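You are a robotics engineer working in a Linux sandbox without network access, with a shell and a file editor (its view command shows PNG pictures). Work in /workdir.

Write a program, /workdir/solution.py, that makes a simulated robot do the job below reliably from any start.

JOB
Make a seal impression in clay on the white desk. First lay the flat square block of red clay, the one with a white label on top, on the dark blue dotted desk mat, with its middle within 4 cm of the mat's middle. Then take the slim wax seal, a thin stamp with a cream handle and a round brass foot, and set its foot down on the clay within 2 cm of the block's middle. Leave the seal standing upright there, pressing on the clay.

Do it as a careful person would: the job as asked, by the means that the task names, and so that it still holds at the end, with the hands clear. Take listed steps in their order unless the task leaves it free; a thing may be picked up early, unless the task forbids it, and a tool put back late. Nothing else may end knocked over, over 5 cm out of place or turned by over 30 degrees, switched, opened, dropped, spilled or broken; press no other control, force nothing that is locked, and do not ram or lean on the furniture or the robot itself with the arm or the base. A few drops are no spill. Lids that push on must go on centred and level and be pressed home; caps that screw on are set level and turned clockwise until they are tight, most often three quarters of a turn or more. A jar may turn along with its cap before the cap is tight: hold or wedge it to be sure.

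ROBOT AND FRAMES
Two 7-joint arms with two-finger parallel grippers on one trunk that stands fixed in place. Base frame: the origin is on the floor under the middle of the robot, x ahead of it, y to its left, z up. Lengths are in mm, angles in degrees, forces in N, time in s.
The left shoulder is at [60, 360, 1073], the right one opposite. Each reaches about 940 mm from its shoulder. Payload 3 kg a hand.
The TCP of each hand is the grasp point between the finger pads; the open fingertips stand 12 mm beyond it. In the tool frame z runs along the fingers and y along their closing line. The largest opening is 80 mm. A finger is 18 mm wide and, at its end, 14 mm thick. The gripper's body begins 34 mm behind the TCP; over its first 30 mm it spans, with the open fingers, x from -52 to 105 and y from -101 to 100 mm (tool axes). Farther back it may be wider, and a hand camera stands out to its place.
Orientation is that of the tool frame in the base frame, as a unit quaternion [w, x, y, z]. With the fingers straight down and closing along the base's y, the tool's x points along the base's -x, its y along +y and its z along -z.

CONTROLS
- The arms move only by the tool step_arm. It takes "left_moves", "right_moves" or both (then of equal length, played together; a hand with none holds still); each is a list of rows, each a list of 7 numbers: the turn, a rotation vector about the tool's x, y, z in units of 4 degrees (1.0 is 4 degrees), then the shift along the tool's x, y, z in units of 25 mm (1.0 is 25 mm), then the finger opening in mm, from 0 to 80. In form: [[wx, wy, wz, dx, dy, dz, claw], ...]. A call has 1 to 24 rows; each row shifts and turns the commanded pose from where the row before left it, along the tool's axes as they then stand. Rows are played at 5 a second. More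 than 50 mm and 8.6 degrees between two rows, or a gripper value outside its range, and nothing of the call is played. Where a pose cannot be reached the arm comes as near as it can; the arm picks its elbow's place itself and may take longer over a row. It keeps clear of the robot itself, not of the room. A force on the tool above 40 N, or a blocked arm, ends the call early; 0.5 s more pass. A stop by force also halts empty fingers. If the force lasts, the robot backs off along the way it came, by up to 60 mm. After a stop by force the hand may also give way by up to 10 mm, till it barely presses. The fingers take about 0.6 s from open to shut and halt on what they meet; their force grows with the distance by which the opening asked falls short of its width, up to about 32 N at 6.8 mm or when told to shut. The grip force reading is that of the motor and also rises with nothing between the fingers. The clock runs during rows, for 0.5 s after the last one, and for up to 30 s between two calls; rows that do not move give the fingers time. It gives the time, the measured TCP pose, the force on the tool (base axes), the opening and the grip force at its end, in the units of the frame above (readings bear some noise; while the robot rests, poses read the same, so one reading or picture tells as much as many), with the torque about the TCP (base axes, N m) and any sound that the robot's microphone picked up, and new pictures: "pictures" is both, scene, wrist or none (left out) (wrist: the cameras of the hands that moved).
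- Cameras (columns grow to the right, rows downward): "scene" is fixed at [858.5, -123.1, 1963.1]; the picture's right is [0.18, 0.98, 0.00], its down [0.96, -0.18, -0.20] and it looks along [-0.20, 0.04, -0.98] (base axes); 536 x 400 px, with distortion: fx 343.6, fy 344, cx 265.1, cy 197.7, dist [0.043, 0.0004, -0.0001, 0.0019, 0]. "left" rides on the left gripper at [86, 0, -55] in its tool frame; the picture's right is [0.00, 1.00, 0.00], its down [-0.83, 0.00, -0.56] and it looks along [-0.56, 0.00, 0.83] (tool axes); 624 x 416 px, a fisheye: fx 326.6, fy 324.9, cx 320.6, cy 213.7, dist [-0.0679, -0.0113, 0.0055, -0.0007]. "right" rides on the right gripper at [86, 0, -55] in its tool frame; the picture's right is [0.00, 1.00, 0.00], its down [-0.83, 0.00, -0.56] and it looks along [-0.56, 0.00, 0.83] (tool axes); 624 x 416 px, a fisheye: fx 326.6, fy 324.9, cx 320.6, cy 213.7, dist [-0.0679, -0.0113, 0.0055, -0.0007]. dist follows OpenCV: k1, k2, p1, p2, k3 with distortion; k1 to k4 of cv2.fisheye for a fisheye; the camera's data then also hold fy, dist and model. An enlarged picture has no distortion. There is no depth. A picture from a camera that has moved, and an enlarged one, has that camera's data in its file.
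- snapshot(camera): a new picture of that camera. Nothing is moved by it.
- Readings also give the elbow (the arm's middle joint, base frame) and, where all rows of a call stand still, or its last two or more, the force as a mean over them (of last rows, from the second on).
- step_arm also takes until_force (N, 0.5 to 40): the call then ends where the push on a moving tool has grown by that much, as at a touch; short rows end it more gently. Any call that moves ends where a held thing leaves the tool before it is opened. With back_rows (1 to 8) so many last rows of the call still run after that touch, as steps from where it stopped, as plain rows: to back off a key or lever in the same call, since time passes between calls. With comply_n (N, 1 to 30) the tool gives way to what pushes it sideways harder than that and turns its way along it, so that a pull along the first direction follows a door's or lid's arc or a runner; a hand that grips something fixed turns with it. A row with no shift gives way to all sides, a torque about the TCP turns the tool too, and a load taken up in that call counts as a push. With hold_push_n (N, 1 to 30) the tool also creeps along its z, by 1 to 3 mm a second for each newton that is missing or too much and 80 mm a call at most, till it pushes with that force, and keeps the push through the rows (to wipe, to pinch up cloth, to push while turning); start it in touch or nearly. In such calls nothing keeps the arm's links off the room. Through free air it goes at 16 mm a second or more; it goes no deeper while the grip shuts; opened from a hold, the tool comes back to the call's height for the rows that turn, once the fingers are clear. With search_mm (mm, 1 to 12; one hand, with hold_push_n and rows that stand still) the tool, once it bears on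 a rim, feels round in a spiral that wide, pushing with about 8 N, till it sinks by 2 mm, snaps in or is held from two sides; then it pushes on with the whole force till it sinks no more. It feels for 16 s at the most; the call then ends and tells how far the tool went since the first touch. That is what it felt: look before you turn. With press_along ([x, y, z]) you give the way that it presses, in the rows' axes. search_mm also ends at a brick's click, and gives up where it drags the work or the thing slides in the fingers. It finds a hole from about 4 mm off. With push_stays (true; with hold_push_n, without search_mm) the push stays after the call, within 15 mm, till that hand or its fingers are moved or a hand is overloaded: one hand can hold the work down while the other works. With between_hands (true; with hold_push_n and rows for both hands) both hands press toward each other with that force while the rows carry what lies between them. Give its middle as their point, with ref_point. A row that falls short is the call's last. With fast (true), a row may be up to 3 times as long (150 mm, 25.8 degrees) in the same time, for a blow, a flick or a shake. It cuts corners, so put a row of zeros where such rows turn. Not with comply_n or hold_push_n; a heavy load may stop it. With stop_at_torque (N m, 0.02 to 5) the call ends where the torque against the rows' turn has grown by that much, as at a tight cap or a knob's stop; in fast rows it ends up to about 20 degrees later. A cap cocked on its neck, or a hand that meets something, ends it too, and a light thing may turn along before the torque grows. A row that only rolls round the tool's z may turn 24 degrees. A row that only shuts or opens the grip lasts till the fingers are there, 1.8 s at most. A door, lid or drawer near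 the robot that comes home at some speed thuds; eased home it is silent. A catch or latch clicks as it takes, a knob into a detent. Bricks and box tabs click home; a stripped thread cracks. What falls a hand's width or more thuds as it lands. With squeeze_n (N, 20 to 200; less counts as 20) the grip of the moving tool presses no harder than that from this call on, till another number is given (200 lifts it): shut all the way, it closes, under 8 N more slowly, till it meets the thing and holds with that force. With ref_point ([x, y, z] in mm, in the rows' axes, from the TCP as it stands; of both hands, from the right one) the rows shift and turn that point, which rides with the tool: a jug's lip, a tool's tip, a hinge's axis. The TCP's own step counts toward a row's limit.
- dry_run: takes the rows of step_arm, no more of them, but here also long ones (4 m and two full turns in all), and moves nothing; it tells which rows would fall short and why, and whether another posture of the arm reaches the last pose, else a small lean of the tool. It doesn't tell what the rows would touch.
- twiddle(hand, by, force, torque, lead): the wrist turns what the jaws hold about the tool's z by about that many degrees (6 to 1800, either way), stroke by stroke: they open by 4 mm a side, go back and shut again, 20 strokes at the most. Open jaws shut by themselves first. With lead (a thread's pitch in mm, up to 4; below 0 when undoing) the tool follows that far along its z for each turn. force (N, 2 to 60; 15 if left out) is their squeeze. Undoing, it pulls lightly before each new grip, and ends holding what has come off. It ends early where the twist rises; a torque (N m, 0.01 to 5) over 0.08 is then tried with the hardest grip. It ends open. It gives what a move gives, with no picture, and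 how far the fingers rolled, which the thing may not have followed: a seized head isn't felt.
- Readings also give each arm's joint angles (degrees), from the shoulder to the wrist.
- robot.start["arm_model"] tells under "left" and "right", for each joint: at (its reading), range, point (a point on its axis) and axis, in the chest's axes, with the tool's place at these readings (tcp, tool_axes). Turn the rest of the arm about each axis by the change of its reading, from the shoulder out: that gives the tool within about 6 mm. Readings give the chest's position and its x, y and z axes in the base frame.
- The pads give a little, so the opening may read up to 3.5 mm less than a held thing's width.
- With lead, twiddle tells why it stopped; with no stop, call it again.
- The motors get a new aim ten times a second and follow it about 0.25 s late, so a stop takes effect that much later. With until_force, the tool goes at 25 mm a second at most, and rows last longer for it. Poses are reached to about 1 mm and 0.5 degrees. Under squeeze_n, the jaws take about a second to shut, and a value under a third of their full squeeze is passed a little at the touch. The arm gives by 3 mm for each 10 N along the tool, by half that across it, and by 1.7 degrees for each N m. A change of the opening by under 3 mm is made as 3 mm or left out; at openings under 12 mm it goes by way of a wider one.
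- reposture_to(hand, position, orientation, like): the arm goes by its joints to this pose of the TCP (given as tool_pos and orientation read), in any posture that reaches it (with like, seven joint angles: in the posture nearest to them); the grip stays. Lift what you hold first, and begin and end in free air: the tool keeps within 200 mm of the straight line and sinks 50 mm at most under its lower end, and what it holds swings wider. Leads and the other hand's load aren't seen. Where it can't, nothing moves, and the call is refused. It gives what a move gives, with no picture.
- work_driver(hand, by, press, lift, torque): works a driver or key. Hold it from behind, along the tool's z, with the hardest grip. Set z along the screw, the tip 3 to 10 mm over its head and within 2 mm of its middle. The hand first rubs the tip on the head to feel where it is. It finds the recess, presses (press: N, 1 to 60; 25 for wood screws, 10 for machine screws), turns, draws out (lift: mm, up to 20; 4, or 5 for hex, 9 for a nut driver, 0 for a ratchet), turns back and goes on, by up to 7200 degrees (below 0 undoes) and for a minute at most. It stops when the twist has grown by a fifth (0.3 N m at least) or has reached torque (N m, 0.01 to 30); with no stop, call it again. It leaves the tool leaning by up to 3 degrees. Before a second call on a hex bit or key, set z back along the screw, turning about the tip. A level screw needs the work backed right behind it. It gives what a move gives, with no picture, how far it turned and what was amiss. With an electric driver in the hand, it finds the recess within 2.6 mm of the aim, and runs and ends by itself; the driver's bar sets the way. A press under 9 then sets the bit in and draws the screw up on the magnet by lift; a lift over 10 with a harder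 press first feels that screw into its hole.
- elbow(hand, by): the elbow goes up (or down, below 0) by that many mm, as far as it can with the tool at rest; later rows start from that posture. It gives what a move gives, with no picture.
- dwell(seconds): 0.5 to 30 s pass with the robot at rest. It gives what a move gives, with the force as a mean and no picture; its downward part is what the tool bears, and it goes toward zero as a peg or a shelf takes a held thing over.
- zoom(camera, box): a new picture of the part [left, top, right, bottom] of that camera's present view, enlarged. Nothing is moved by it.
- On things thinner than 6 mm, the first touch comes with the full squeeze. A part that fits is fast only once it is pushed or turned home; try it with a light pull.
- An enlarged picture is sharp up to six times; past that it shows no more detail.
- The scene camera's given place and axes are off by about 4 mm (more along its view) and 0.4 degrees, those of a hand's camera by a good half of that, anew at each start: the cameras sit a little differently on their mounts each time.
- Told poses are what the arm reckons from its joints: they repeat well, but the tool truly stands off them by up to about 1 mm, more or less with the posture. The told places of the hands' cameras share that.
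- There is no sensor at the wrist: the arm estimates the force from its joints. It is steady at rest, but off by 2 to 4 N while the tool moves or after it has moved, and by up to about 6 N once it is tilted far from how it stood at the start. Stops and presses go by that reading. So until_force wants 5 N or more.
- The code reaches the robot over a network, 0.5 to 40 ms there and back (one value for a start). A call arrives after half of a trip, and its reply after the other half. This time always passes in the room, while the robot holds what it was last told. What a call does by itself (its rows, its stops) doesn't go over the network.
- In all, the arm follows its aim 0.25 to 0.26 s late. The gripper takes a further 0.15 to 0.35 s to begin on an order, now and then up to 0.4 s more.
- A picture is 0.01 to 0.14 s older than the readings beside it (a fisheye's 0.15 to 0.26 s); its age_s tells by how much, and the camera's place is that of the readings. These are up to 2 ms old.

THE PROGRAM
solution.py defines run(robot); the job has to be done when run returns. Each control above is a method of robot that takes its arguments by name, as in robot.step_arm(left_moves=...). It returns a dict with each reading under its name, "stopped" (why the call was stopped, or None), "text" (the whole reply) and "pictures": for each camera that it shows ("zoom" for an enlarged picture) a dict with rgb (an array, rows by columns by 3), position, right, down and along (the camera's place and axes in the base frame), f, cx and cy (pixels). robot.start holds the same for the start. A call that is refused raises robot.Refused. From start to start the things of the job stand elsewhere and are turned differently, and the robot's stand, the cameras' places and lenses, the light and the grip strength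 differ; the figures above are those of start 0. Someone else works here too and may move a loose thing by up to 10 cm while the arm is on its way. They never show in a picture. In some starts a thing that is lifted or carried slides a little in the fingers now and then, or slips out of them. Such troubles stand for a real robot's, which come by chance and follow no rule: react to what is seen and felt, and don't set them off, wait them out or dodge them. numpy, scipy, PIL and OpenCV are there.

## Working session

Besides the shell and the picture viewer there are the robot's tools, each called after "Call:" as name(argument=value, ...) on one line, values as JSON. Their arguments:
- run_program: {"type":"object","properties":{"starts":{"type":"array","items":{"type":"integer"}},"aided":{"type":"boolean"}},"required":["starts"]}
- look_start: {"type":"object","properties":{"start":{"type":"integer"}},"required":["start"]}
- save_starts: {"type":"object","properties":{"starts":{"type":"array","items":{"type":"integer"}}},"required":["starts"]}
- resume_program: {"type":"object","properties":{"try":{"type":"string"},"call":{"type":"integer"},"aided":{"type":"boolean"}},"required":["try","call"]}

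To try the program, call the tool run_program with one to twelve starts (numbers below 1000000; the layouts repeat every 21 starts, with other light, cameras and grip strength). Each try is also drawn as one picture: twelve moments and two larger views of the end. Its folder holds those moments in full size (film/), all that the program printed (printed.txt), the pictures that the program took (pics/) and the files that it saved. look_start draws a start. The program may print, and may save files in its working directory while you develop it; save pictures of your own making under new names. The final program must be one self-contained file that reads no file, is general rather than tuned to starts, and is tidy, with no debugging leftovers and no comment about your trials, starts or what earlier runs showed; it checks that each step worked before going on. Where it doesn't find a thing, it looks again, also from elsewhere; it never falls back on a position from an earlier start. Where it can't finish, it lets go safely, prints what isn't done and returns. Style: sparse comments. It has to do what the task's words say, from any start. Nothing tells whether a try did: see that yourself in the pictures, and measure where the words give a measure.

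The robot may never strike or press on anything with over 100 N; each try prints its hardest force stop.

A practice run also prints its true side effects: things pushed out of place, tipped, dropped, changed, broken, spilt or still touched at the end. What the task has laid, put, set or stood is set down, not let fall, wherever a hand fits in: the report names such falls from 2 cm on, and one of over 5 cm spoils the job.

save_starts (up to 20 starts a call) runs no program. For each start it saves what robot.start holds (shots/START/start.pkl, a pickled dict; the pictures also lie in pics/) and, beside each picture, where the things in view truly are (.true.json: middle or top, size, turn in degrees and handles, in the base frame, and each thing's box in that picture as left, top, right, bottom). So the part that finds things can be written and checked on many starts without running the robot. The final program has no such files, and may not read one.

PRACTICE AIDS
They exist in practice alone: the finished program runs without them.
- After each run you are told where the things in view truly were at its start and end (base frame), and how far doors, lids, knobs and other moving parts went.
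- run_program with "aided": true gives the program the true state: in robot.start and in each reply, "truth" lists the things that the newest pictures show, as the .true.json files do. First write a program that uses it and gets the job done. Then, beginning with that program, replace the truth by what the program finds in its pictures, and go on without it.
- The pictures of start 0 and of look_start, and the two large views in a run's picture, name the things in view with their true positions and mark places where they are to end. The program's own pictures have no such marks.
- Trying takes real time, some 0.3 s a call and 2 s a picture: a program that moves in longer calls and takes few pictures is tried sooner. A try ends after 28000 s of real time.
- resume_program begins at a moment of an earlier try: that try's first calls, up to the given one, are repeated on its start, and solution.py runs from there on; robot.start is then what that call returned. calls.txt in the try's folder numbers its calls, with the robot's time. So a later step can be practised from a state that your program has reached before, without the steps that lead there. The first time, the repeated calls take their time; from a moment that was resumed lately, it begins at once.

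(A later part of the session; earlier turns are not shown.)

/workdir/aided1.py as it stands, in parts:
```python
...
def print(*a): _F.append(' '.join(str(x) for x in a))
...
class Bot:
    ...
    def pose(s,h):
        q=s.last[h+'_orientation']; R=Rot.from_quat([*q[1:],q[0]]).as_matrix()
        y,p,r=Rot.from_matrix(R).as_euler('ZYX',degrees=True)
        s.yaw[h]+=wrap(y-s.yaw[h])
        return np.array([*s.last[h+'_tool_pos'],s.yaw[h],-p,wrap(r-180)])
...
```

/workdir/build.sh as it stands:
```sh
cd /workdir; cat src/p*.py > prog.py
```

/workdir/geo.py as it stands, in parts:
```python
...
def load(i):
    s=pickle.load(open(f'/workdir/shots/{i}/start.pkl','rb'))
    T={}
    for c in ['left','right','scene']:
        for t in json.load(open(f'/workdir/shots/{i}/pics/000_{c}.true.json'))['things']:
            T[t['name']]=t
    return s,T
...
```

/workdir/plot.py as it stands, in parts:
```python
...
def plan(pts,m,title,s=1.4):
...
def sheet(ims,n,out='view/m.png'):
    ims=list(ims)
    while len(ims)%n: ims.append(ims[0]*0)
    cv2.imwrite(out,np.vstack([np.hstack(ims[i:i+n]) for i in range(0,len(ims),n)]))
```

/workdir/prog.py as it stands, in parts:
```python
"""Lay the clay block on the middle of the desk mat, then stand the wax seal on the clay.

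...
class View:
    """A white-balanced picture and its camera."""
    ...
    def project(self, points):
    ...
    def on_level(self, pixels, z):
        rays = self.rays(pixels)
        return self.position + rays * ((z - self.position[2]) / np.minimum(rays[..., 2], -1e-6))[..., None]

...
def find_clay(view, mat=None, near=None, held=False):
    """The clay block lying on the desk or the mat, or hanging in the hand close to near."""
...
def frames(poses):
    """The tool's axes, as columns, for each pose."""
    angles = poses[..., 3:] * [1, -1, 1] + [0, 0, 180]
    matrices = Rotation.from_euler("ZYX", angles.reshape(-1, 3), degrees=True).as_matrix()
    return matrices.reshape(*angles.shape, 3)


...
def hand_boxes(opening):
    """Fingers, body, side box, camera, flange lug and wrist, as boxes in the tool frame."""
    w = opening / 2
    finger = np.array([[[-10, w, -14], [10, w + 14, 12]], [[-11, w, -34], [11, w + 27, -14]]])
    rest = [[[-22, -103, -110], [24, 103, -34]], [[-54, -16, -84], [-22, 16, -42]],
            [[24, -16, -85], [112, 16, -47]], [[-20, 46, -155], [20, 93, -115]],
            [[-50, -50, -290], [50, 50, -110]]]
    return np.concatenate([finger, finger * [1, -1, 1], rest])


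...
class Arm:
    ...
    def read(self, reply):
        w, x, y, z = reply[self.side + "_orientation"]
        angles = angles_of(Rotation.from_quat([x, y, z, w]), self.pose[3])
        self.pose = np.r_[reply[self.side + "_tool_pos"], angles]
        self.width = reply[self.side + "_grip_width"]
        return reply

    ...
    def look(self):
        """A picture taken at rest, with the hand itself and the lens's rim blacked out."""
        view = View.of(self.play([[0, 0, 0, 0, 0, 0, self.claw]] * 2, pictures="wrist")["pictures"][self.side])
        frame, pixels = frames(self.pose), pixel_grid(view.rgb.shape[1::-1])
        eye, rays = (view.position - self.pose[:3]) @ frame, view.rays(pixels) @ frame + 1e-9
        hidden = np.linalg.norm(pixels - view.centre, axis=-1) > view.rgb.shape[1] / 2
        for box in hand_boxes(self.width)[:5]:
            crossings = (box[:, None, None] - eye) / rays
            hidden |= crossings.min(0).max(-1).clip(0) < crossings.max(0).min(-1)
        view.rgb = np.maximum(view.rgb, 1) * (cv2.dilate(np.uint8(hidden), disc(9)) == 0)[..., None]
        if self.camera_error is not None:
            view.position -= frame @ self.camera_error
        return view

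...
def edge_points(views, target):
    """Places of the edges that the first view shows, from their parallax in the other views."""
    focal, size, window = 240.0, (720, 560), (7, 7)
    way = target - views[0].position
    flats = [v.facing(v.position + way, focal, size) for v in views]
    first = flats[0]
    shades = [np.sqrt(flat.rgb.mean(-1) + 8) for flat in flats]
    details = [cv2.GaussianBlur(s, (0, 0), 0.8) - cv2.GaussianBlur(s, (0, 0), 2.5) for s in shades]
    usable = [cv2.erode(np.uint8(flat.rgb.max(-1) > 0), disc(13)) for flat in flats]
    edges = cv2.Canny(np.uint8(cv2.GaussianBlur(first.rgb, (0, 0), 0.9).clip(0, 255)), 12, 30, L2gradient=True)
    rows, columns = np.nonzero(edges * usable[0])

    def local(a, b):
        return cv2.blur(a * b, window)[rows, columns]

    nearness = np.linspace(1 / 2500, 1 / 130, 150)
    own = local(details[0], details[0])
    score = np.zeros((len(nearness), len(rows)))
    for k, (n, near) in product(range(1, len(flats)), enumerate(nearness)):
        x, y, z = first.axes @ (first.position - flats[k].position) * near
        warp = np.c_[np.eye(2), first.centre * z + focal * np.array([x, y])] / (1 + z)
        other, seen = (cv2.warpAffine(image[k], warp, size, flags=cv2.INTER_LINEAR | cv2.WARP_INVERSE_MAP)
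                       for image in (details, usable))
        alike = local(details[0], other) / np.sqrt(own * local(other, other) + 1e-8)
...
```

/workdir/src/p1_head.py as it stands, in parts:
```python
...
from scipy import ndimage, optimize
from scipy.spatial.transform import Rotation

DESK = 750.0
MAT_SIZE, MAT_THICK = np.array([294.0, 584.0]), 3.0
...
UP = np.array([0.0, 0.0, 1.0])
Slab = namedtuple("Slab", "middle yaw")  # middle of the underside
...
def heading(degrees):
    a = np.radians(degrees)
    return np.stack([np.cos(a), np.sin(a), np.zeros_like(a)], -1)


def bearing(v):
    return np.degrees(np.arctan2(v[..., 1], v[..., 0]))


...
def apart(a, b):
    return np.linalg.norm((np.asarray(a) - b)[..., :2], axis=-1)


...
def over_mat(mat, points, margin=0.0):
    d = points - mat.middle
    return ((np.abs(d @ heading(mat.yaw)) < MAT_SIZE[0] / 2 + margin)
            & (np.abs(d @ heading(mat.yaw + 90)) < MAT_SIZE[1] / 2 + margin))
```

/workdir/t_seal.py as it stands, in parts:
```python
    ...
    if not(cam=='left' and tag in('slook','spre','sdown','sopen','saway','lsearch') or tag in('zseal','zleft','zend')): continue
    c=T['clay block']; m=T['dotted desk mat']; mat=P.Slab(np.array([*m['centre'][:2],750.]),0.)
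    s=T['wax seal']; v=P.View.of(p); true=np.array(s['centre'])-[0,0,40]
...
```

```bash
cd /workdir && cat > t_stereo.py <<'E'
from geo import *
import prog as P, time, pickle, plot
out={}; ims=[]
for f in sorted(glob.glob('runs/008*/survey.pkl')):
    raw,T=pickle.load(open(f,'rb')); vs=[P.View(**w) for w in raw]; run=f.split('/')[1]
    t=time.time(); c=np.array(T['clay block']['centre']); m=np.array(T['dotted desk mat']['centre'])
    sets=[P.edge_points(vs[i:]+vs[:i],c+[0,0,80]) for i in range(4)]; out[run]=(sets,c,m)
    print(run,[len(s) for s in sets],round(time.time()-t,1)); ims.append(plot.plan(np.concatenate(sets),m,run))
cv2.imwrite('view/m2.png',np.vstack([np.hstack([np.uint8(v.rgb.clip(0,255))[...,::-1] for v in vs[i:i+2]]) for i in(0,2)]))
plot.sheet(ims,3); pickle.dump(out,open('view/pts.pkl','wb'))
E
python t_stereo.py; nproc
```

```text
008_start0 [10832, 9355, 11054, 11694] 20.1
008_start10 [9938, 8270, 10087, 10443] 17.8
008_start13 [14016, 12559, 12006, 12583] 21.7
008_start17 [15508, 13542, 12784, 14642] 26.5
008_start18 [7306, 6856, 7303, 7393] 20.6
008_start3 [13062, 12593, 11977, 12093] 23.2
008_start4 [13134, 9671, 11059, 11887] 22.0
008_start7 [7118, 7143, 6628, 7514] 16.4
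008_start8 [12333, 10611, 9655, 11352] 23.4
2
```

View /workdir/view/m.png

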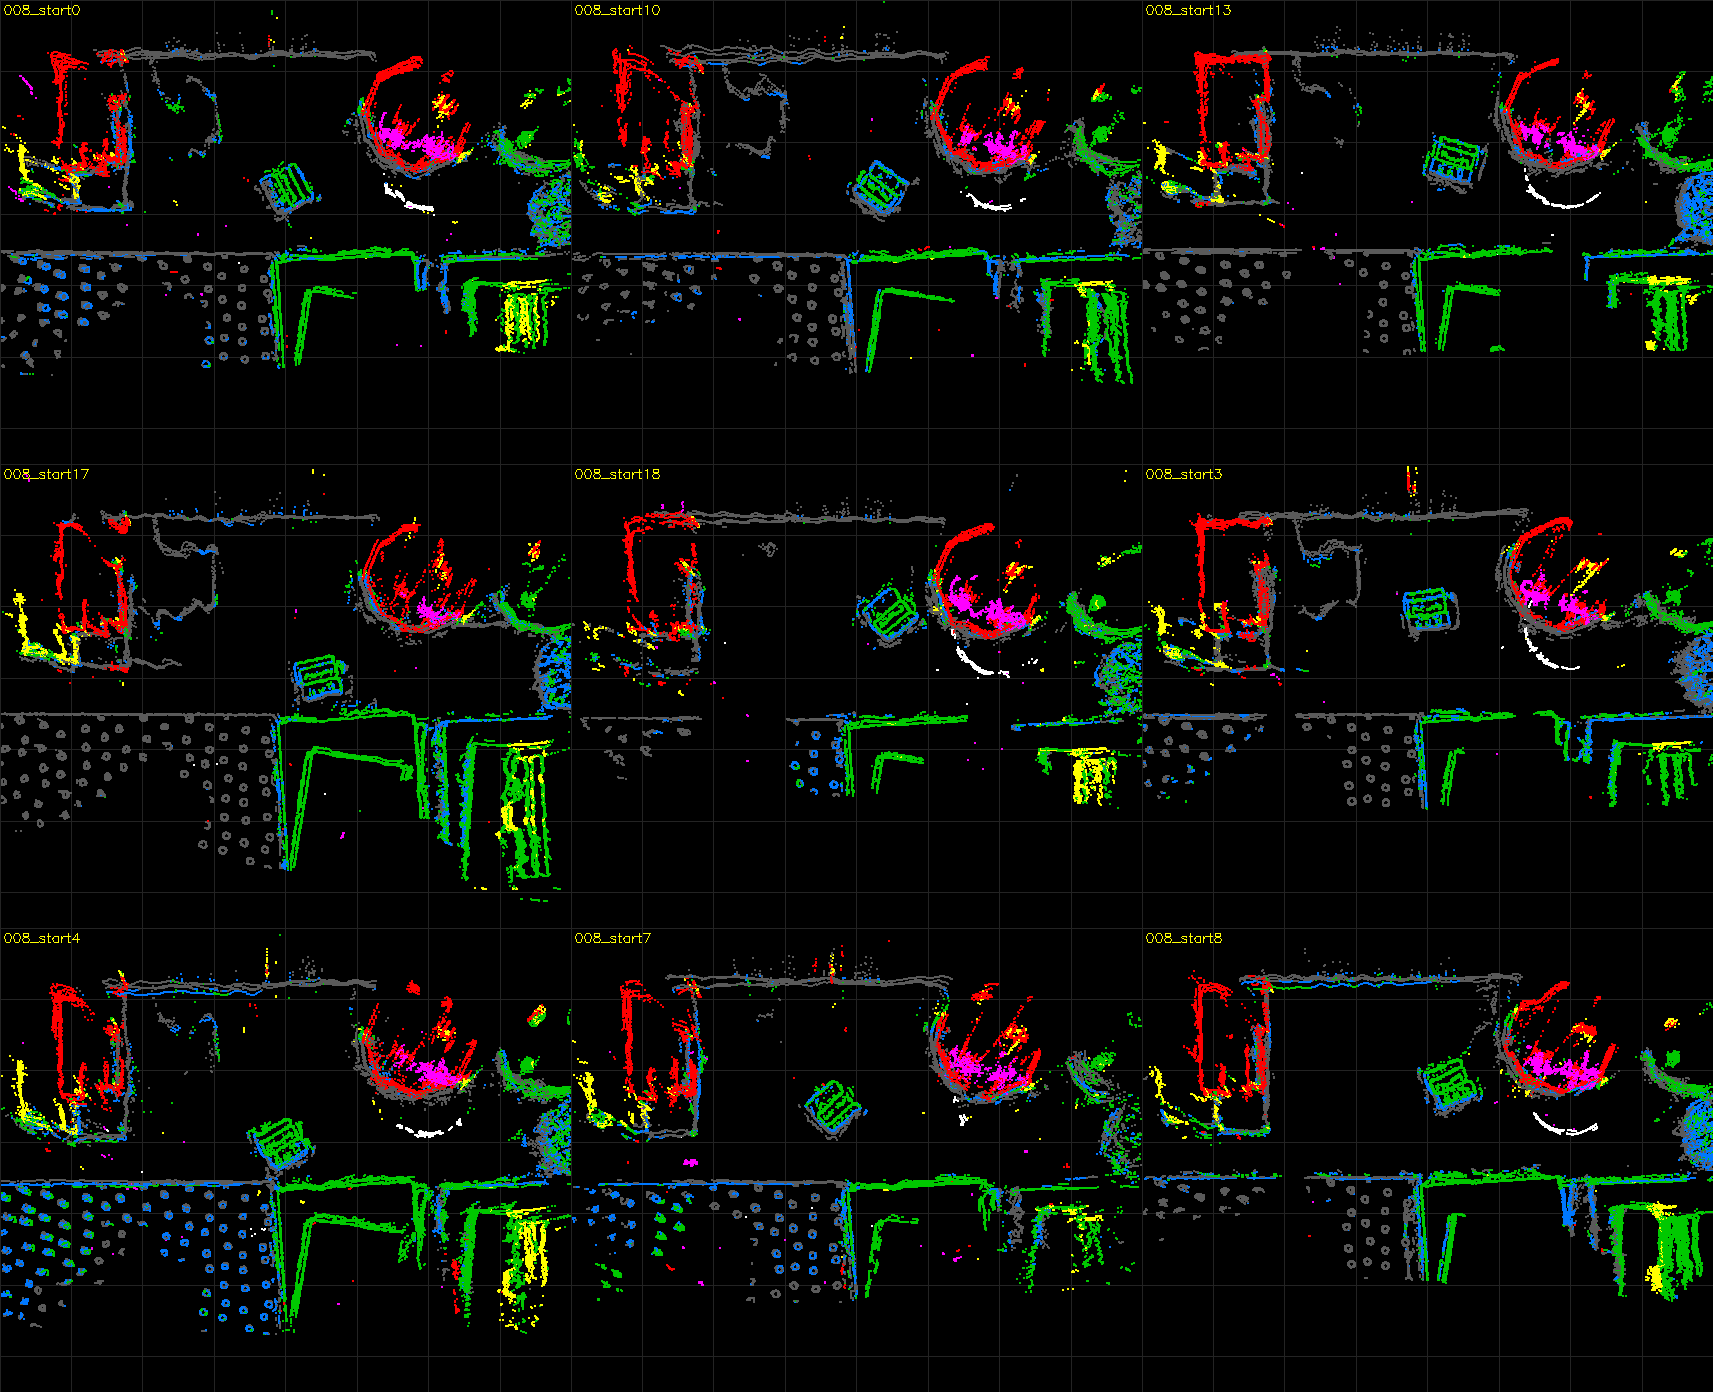

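View /workdir/view/m2.png

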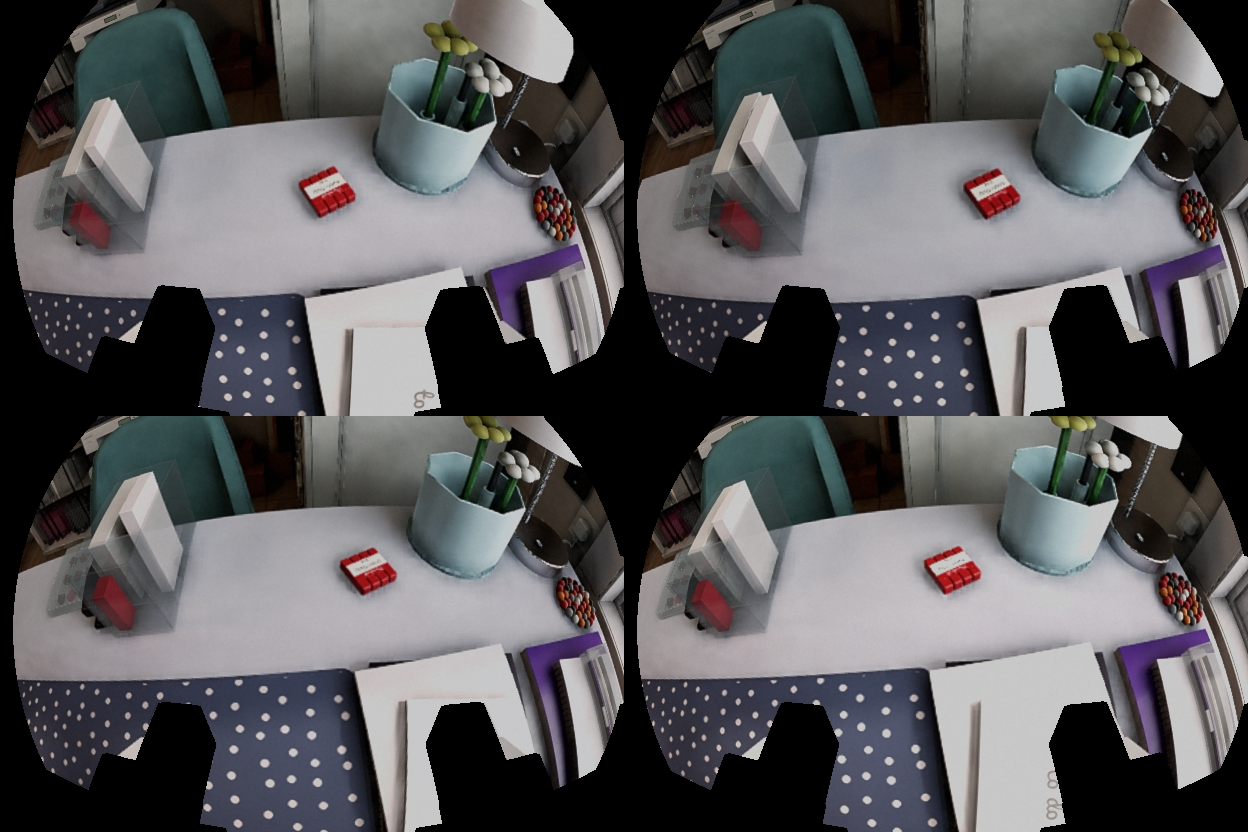

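```bash
cd /workdir && python - <<'E'
s=open('src/p3_arm.py').read()
s=s.replace("""    finger = np.array([[[-10, w, -14], [10, w + 14, 12]], [[-11, w, -34], [11, w + 27, -14]]])
""","""    finger = np.array([[[-10, w, -2], [10, w + 14, 12]], [[-10, w, -16], [10, w + 22, -2]],
                       [[-11, w, -34], [11, w + 29, -16]]])
""").replace("hand_boxes(self.width)[:5]","hand_boxes(self.width)[:7]")
open('src/p3_arm.py','w').write(s)
s=open('src/p4_room.py').read()
s=s.replace("240.0, (720, 560)","220.0, (640, 470)").replace("1 / 2500, 1 / 130, 150","1 / 2000, 1 / 140, 115")
s+='''

def obstacle_points(views, mat, clay):
    """Points that fill the things around the clay, from views taken a little apart."""
    clouds = []
    for k, view in enumerate(views):
        points = edge_points(views[k:] + views[:k], clay.middle + 80 * UP)
        dots = points[over_mat(mat, points, -15) & (np.abs(points[:, 2] - DESK) < 30), 2]
        if len(dots) > 30:
            scale = (view.position[2] - DESK - MAT_THICK) / (view.position[2] - np.median(dots))
            points = view.position + (points - view.position) * scale
        clouds.append(points)
    points = np.concatenate(clouds)
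    votes = sum(cKDTree(cloud).query(points)[0] < 7 for cloud in clouds)
    height = points[:, 2] - DESK
    on_clay = (height < 35) & (np.abs((points - clay.middle) @ heading(clay.yaw + np.array([0, 90])).T).max(1) < 40)
    on_mat = (height < 25) & over_mat(mat, points, -8)
    points = points[(votes >= 3) & (height > 12) & ~on_clay & ~on_mat]

    # Flat things show only their edges, so they are taken to go on behind them.
    flat = points[points[:, 2] < DESK + 40]
    behind = (flat + np.arange(5, 100, 5)[:, None, None] * heading(bearing(flat - clay.middle))).reshape(-1, 3)
    return np.concatenate([points, behind[~over_mat(mat, behind)]])


class Room:
    """How far each place over the desk is from the nearest thing."""
    CELL, CORNER, SHAPE = 6.0, np.array([380.0, -900.0, DESK]), (135, 300, 75)
    HANGING = 200

    def __init__(self, points=np.empty((0, 3))):
        cells = np.round((points - self.CORNER) / self.CELL).astype(int)
        seen = np.zeros(self.SHAPE, bool)
        seen[tuple(cells[((cells >= 0) & (cells < self.SHAPE)).all(1)].T)] = True
        high = np.arange(self.SHAPE[2]) * self.CELL > self.HANGING
        standing = np.logical_or.accumulate((seen & ~high)[..., ::-1], 2)[..., ::-1]
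        solid = standing | np.logical_or.accumulate(seen & high, 2)
        self.distance = ndimage.distance_transform_edt(~solid) * self.CELL if solid.any() else solid + 99.0

    def clearance(self, points):
        cells = np.moveaxis((points - self.CORNER) / self.CELL, -1, 0)
        return ndimage.map_coordinates(self.distance, cells, order=1, mode="nearest")

    def around(self, poses, skin):
        """The least clearance of these points of the tool frame, for each pose."""
        return self.clearance(skin @ np.swapaxes(frames(poses), -1, -2) + poses[..., None, :3]).min(-1)
'''
open('src/p4_room.py','w').write(s)
s=open('src/p1_head.py').read()
s=s.replace("from scipy.spatial.transform","from scipy.spatial import cKDTree\nfrom scipy.spatial.transform")
open('src/p1_head.py','w').write(s)
E
sh build.sh; cat > t_room.py <<'E'
from geo import *
import prog as P, time, pickle, plot,sys
out={}; ims=[]
for f in sorted(glob.glob('runs/008*/survey.pkl')):
    raw,T=pickle.load(open(f,'rb')); vs=[P.View(**w) for w in raw]; run=f.split('/')[1]
    t=time.time(); c=np.array(T['clay block']['centre']); m=np.array(T['dotted desk mat']['centre'])
    mat=P.Slab(np.r_[m[:2],750.]+[5,-5,0],0.); clay=P.find_clay(vs[0],mat)
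    pts=P.obstacle_points(vs,mat,clay); out[run]=(pts,clay,mat,T); t1=time.time(); room=P.Room(pts)
    print(run,len(pts),round(t1-t,1),round(time.time()-t1,1),(clay.middle-c).round(1)); ims.append(plot.plan(pts,m,run))
plot.sheet(ims,3); pickle.dump(out,open('view/pts.pkl','wb'))
E
python t_room.py
```

```text
008_start0 64007 10.7 0.3 [-1.4  1.2 -8. ]
008_start10 93684 11.3 0.4 [-2.1  1.4 -8. ]
008_start13 146669 11.6 0.3 [ 2.5  1.6 -8. ]
008_start17 218867 11.5 0.4 [ 2.8 -0.7 -8. ]
008_start18 44721 12.4 0.5 [-2.8  0.4 -8. ]
008_start3 116434 11.7 0.4 [ 3.3 -1.4 -8. ]
008_start4 132860 11.6 0.3 [-0.1  0.4 -8. ]
008_start7 37075 9.6 0.4 [ 0.1  2.3 -8. ]
008_start8 145631 10.2 0.3 [ 7.1 -1.1 -8. ]
```

View /workdir/view/m.png

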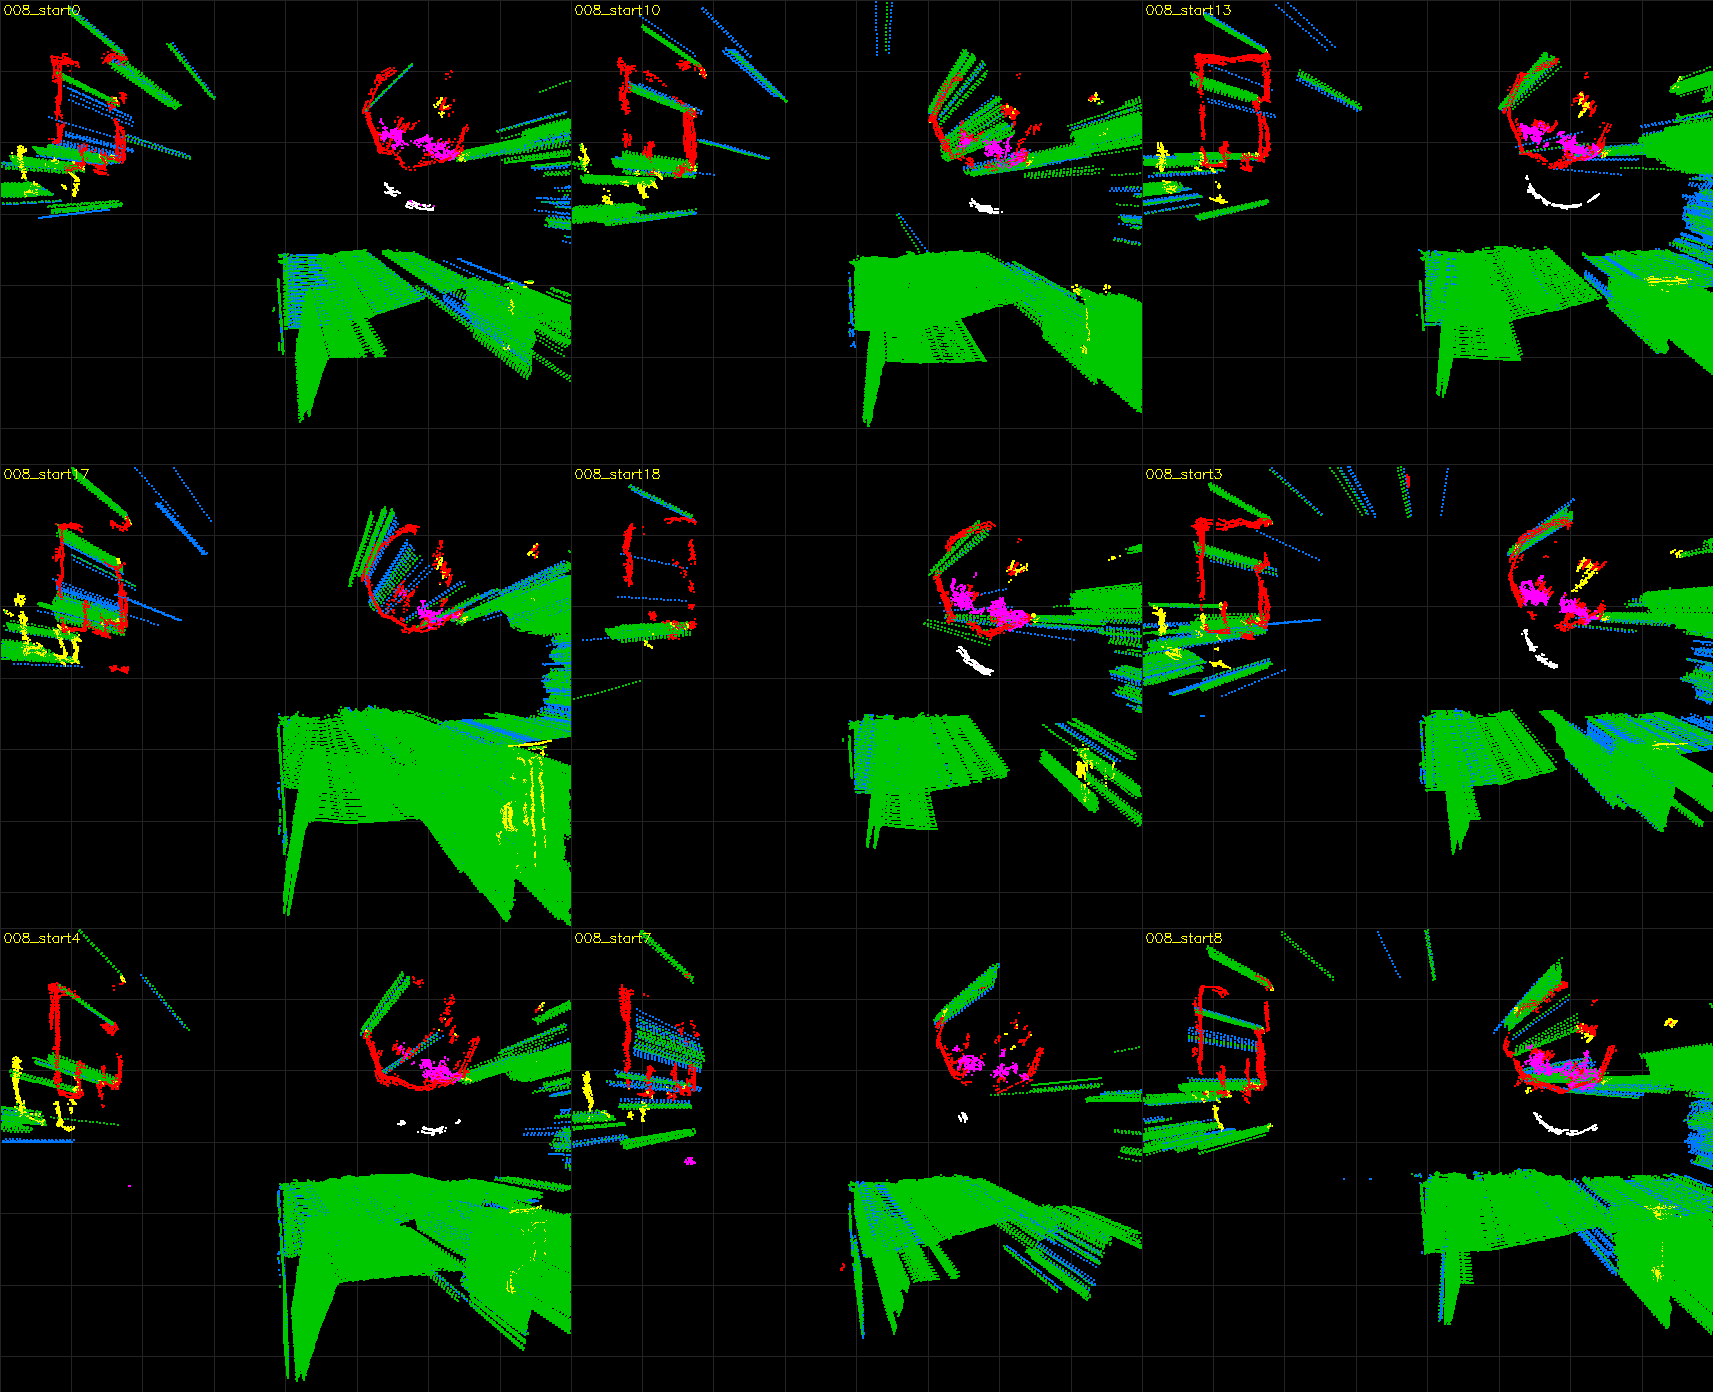

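```bash
cd /workdir && python - <<'E'
s=open('src/p4_room.py').read()
a=s.index('def obstacle_points'); b=s.index('class Room')
s=s[:a]+'''def obstacle_points(views, mat, clay):
    """Points that fill the things around the clay, from views taken a little apart."""
    clouds = []
    for k, view in enumerate(views):
        points = edge_points(views[k:] + views[:k], clay.middle + 80 * UP)
        on_mat = over_mat(mat, view.on_level(view.project(points), DESK), -18)
        dots = points[on_mat & (np.abs(points[:, 2] - DESK) < 30), 2]
        scale = 1.0
        if len(dots) > 30:
            scale = (view.position[2] - DESK - MAT_THICK) / (view.position[2] - np.median(dots))
        clouds.append(view.position + (points[~on_mat] - view.position) * scale)
    points = np.concatenate(clouds)
    votes = sum(cKDTree(cloud).query(points)[0] < 7 for cloud in clouds)
    from_clay = np.abs((points - clay.middle) @ heading(clay.yaw + np.array([0, 90])).T).max(1)
    points = points[(votes >= 3) & (points[:, 2] > DESK + np.where(from_clay < 40, 35, 13))]
    crowd = cKDTree(points).query_ball_point(points, 10, return_length=True)
    low = points[:, 2] < DESK + 40

    # Flat things show only their edges, so they are taken to go on behind them.
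    rims = points[low & (crowd > 20)]
    flat = (rims + np.arange(0, 100, 5)[:, None, None] * heading(bearing(rims - clay.middle))).reshape(-1, 3)
    return np.concatenate([points[~low & (crowd > 6)], flat[~over_mat(mat, flat, -5)]])


'''+s[b:]
open('src/p4_room.py','w').write(s)
E
sh build.sh; python t_room.py
```

```text
008_start0 51681 14.3 0.6 [-1.4  1.2 -8. ]
008_start10 80660 14.1 0.6 [-2.1  1.4 -8. ]
008_start13 123917 13.3 0.3 [ 2.5  1.6 -8. ]
008_start17 197839 9.2 0.4 [ 2.8 -0.7 -8. ]
008_start18 35000 10.1 0.5 [-2.8  0.4 -8. ]
008_start3 95307 12.8 0.3 [ 3.3 -1.4 -8. ]
008_start4 116806 11.1 0.4 [-0.1  0.4 -8. ]
008_start7 29465 10.8 0.6 [ 0.1  2.3 -8. ]
008_start8 125533 14.2 0.7 [ 7.1 -1.1 -8. ]
```

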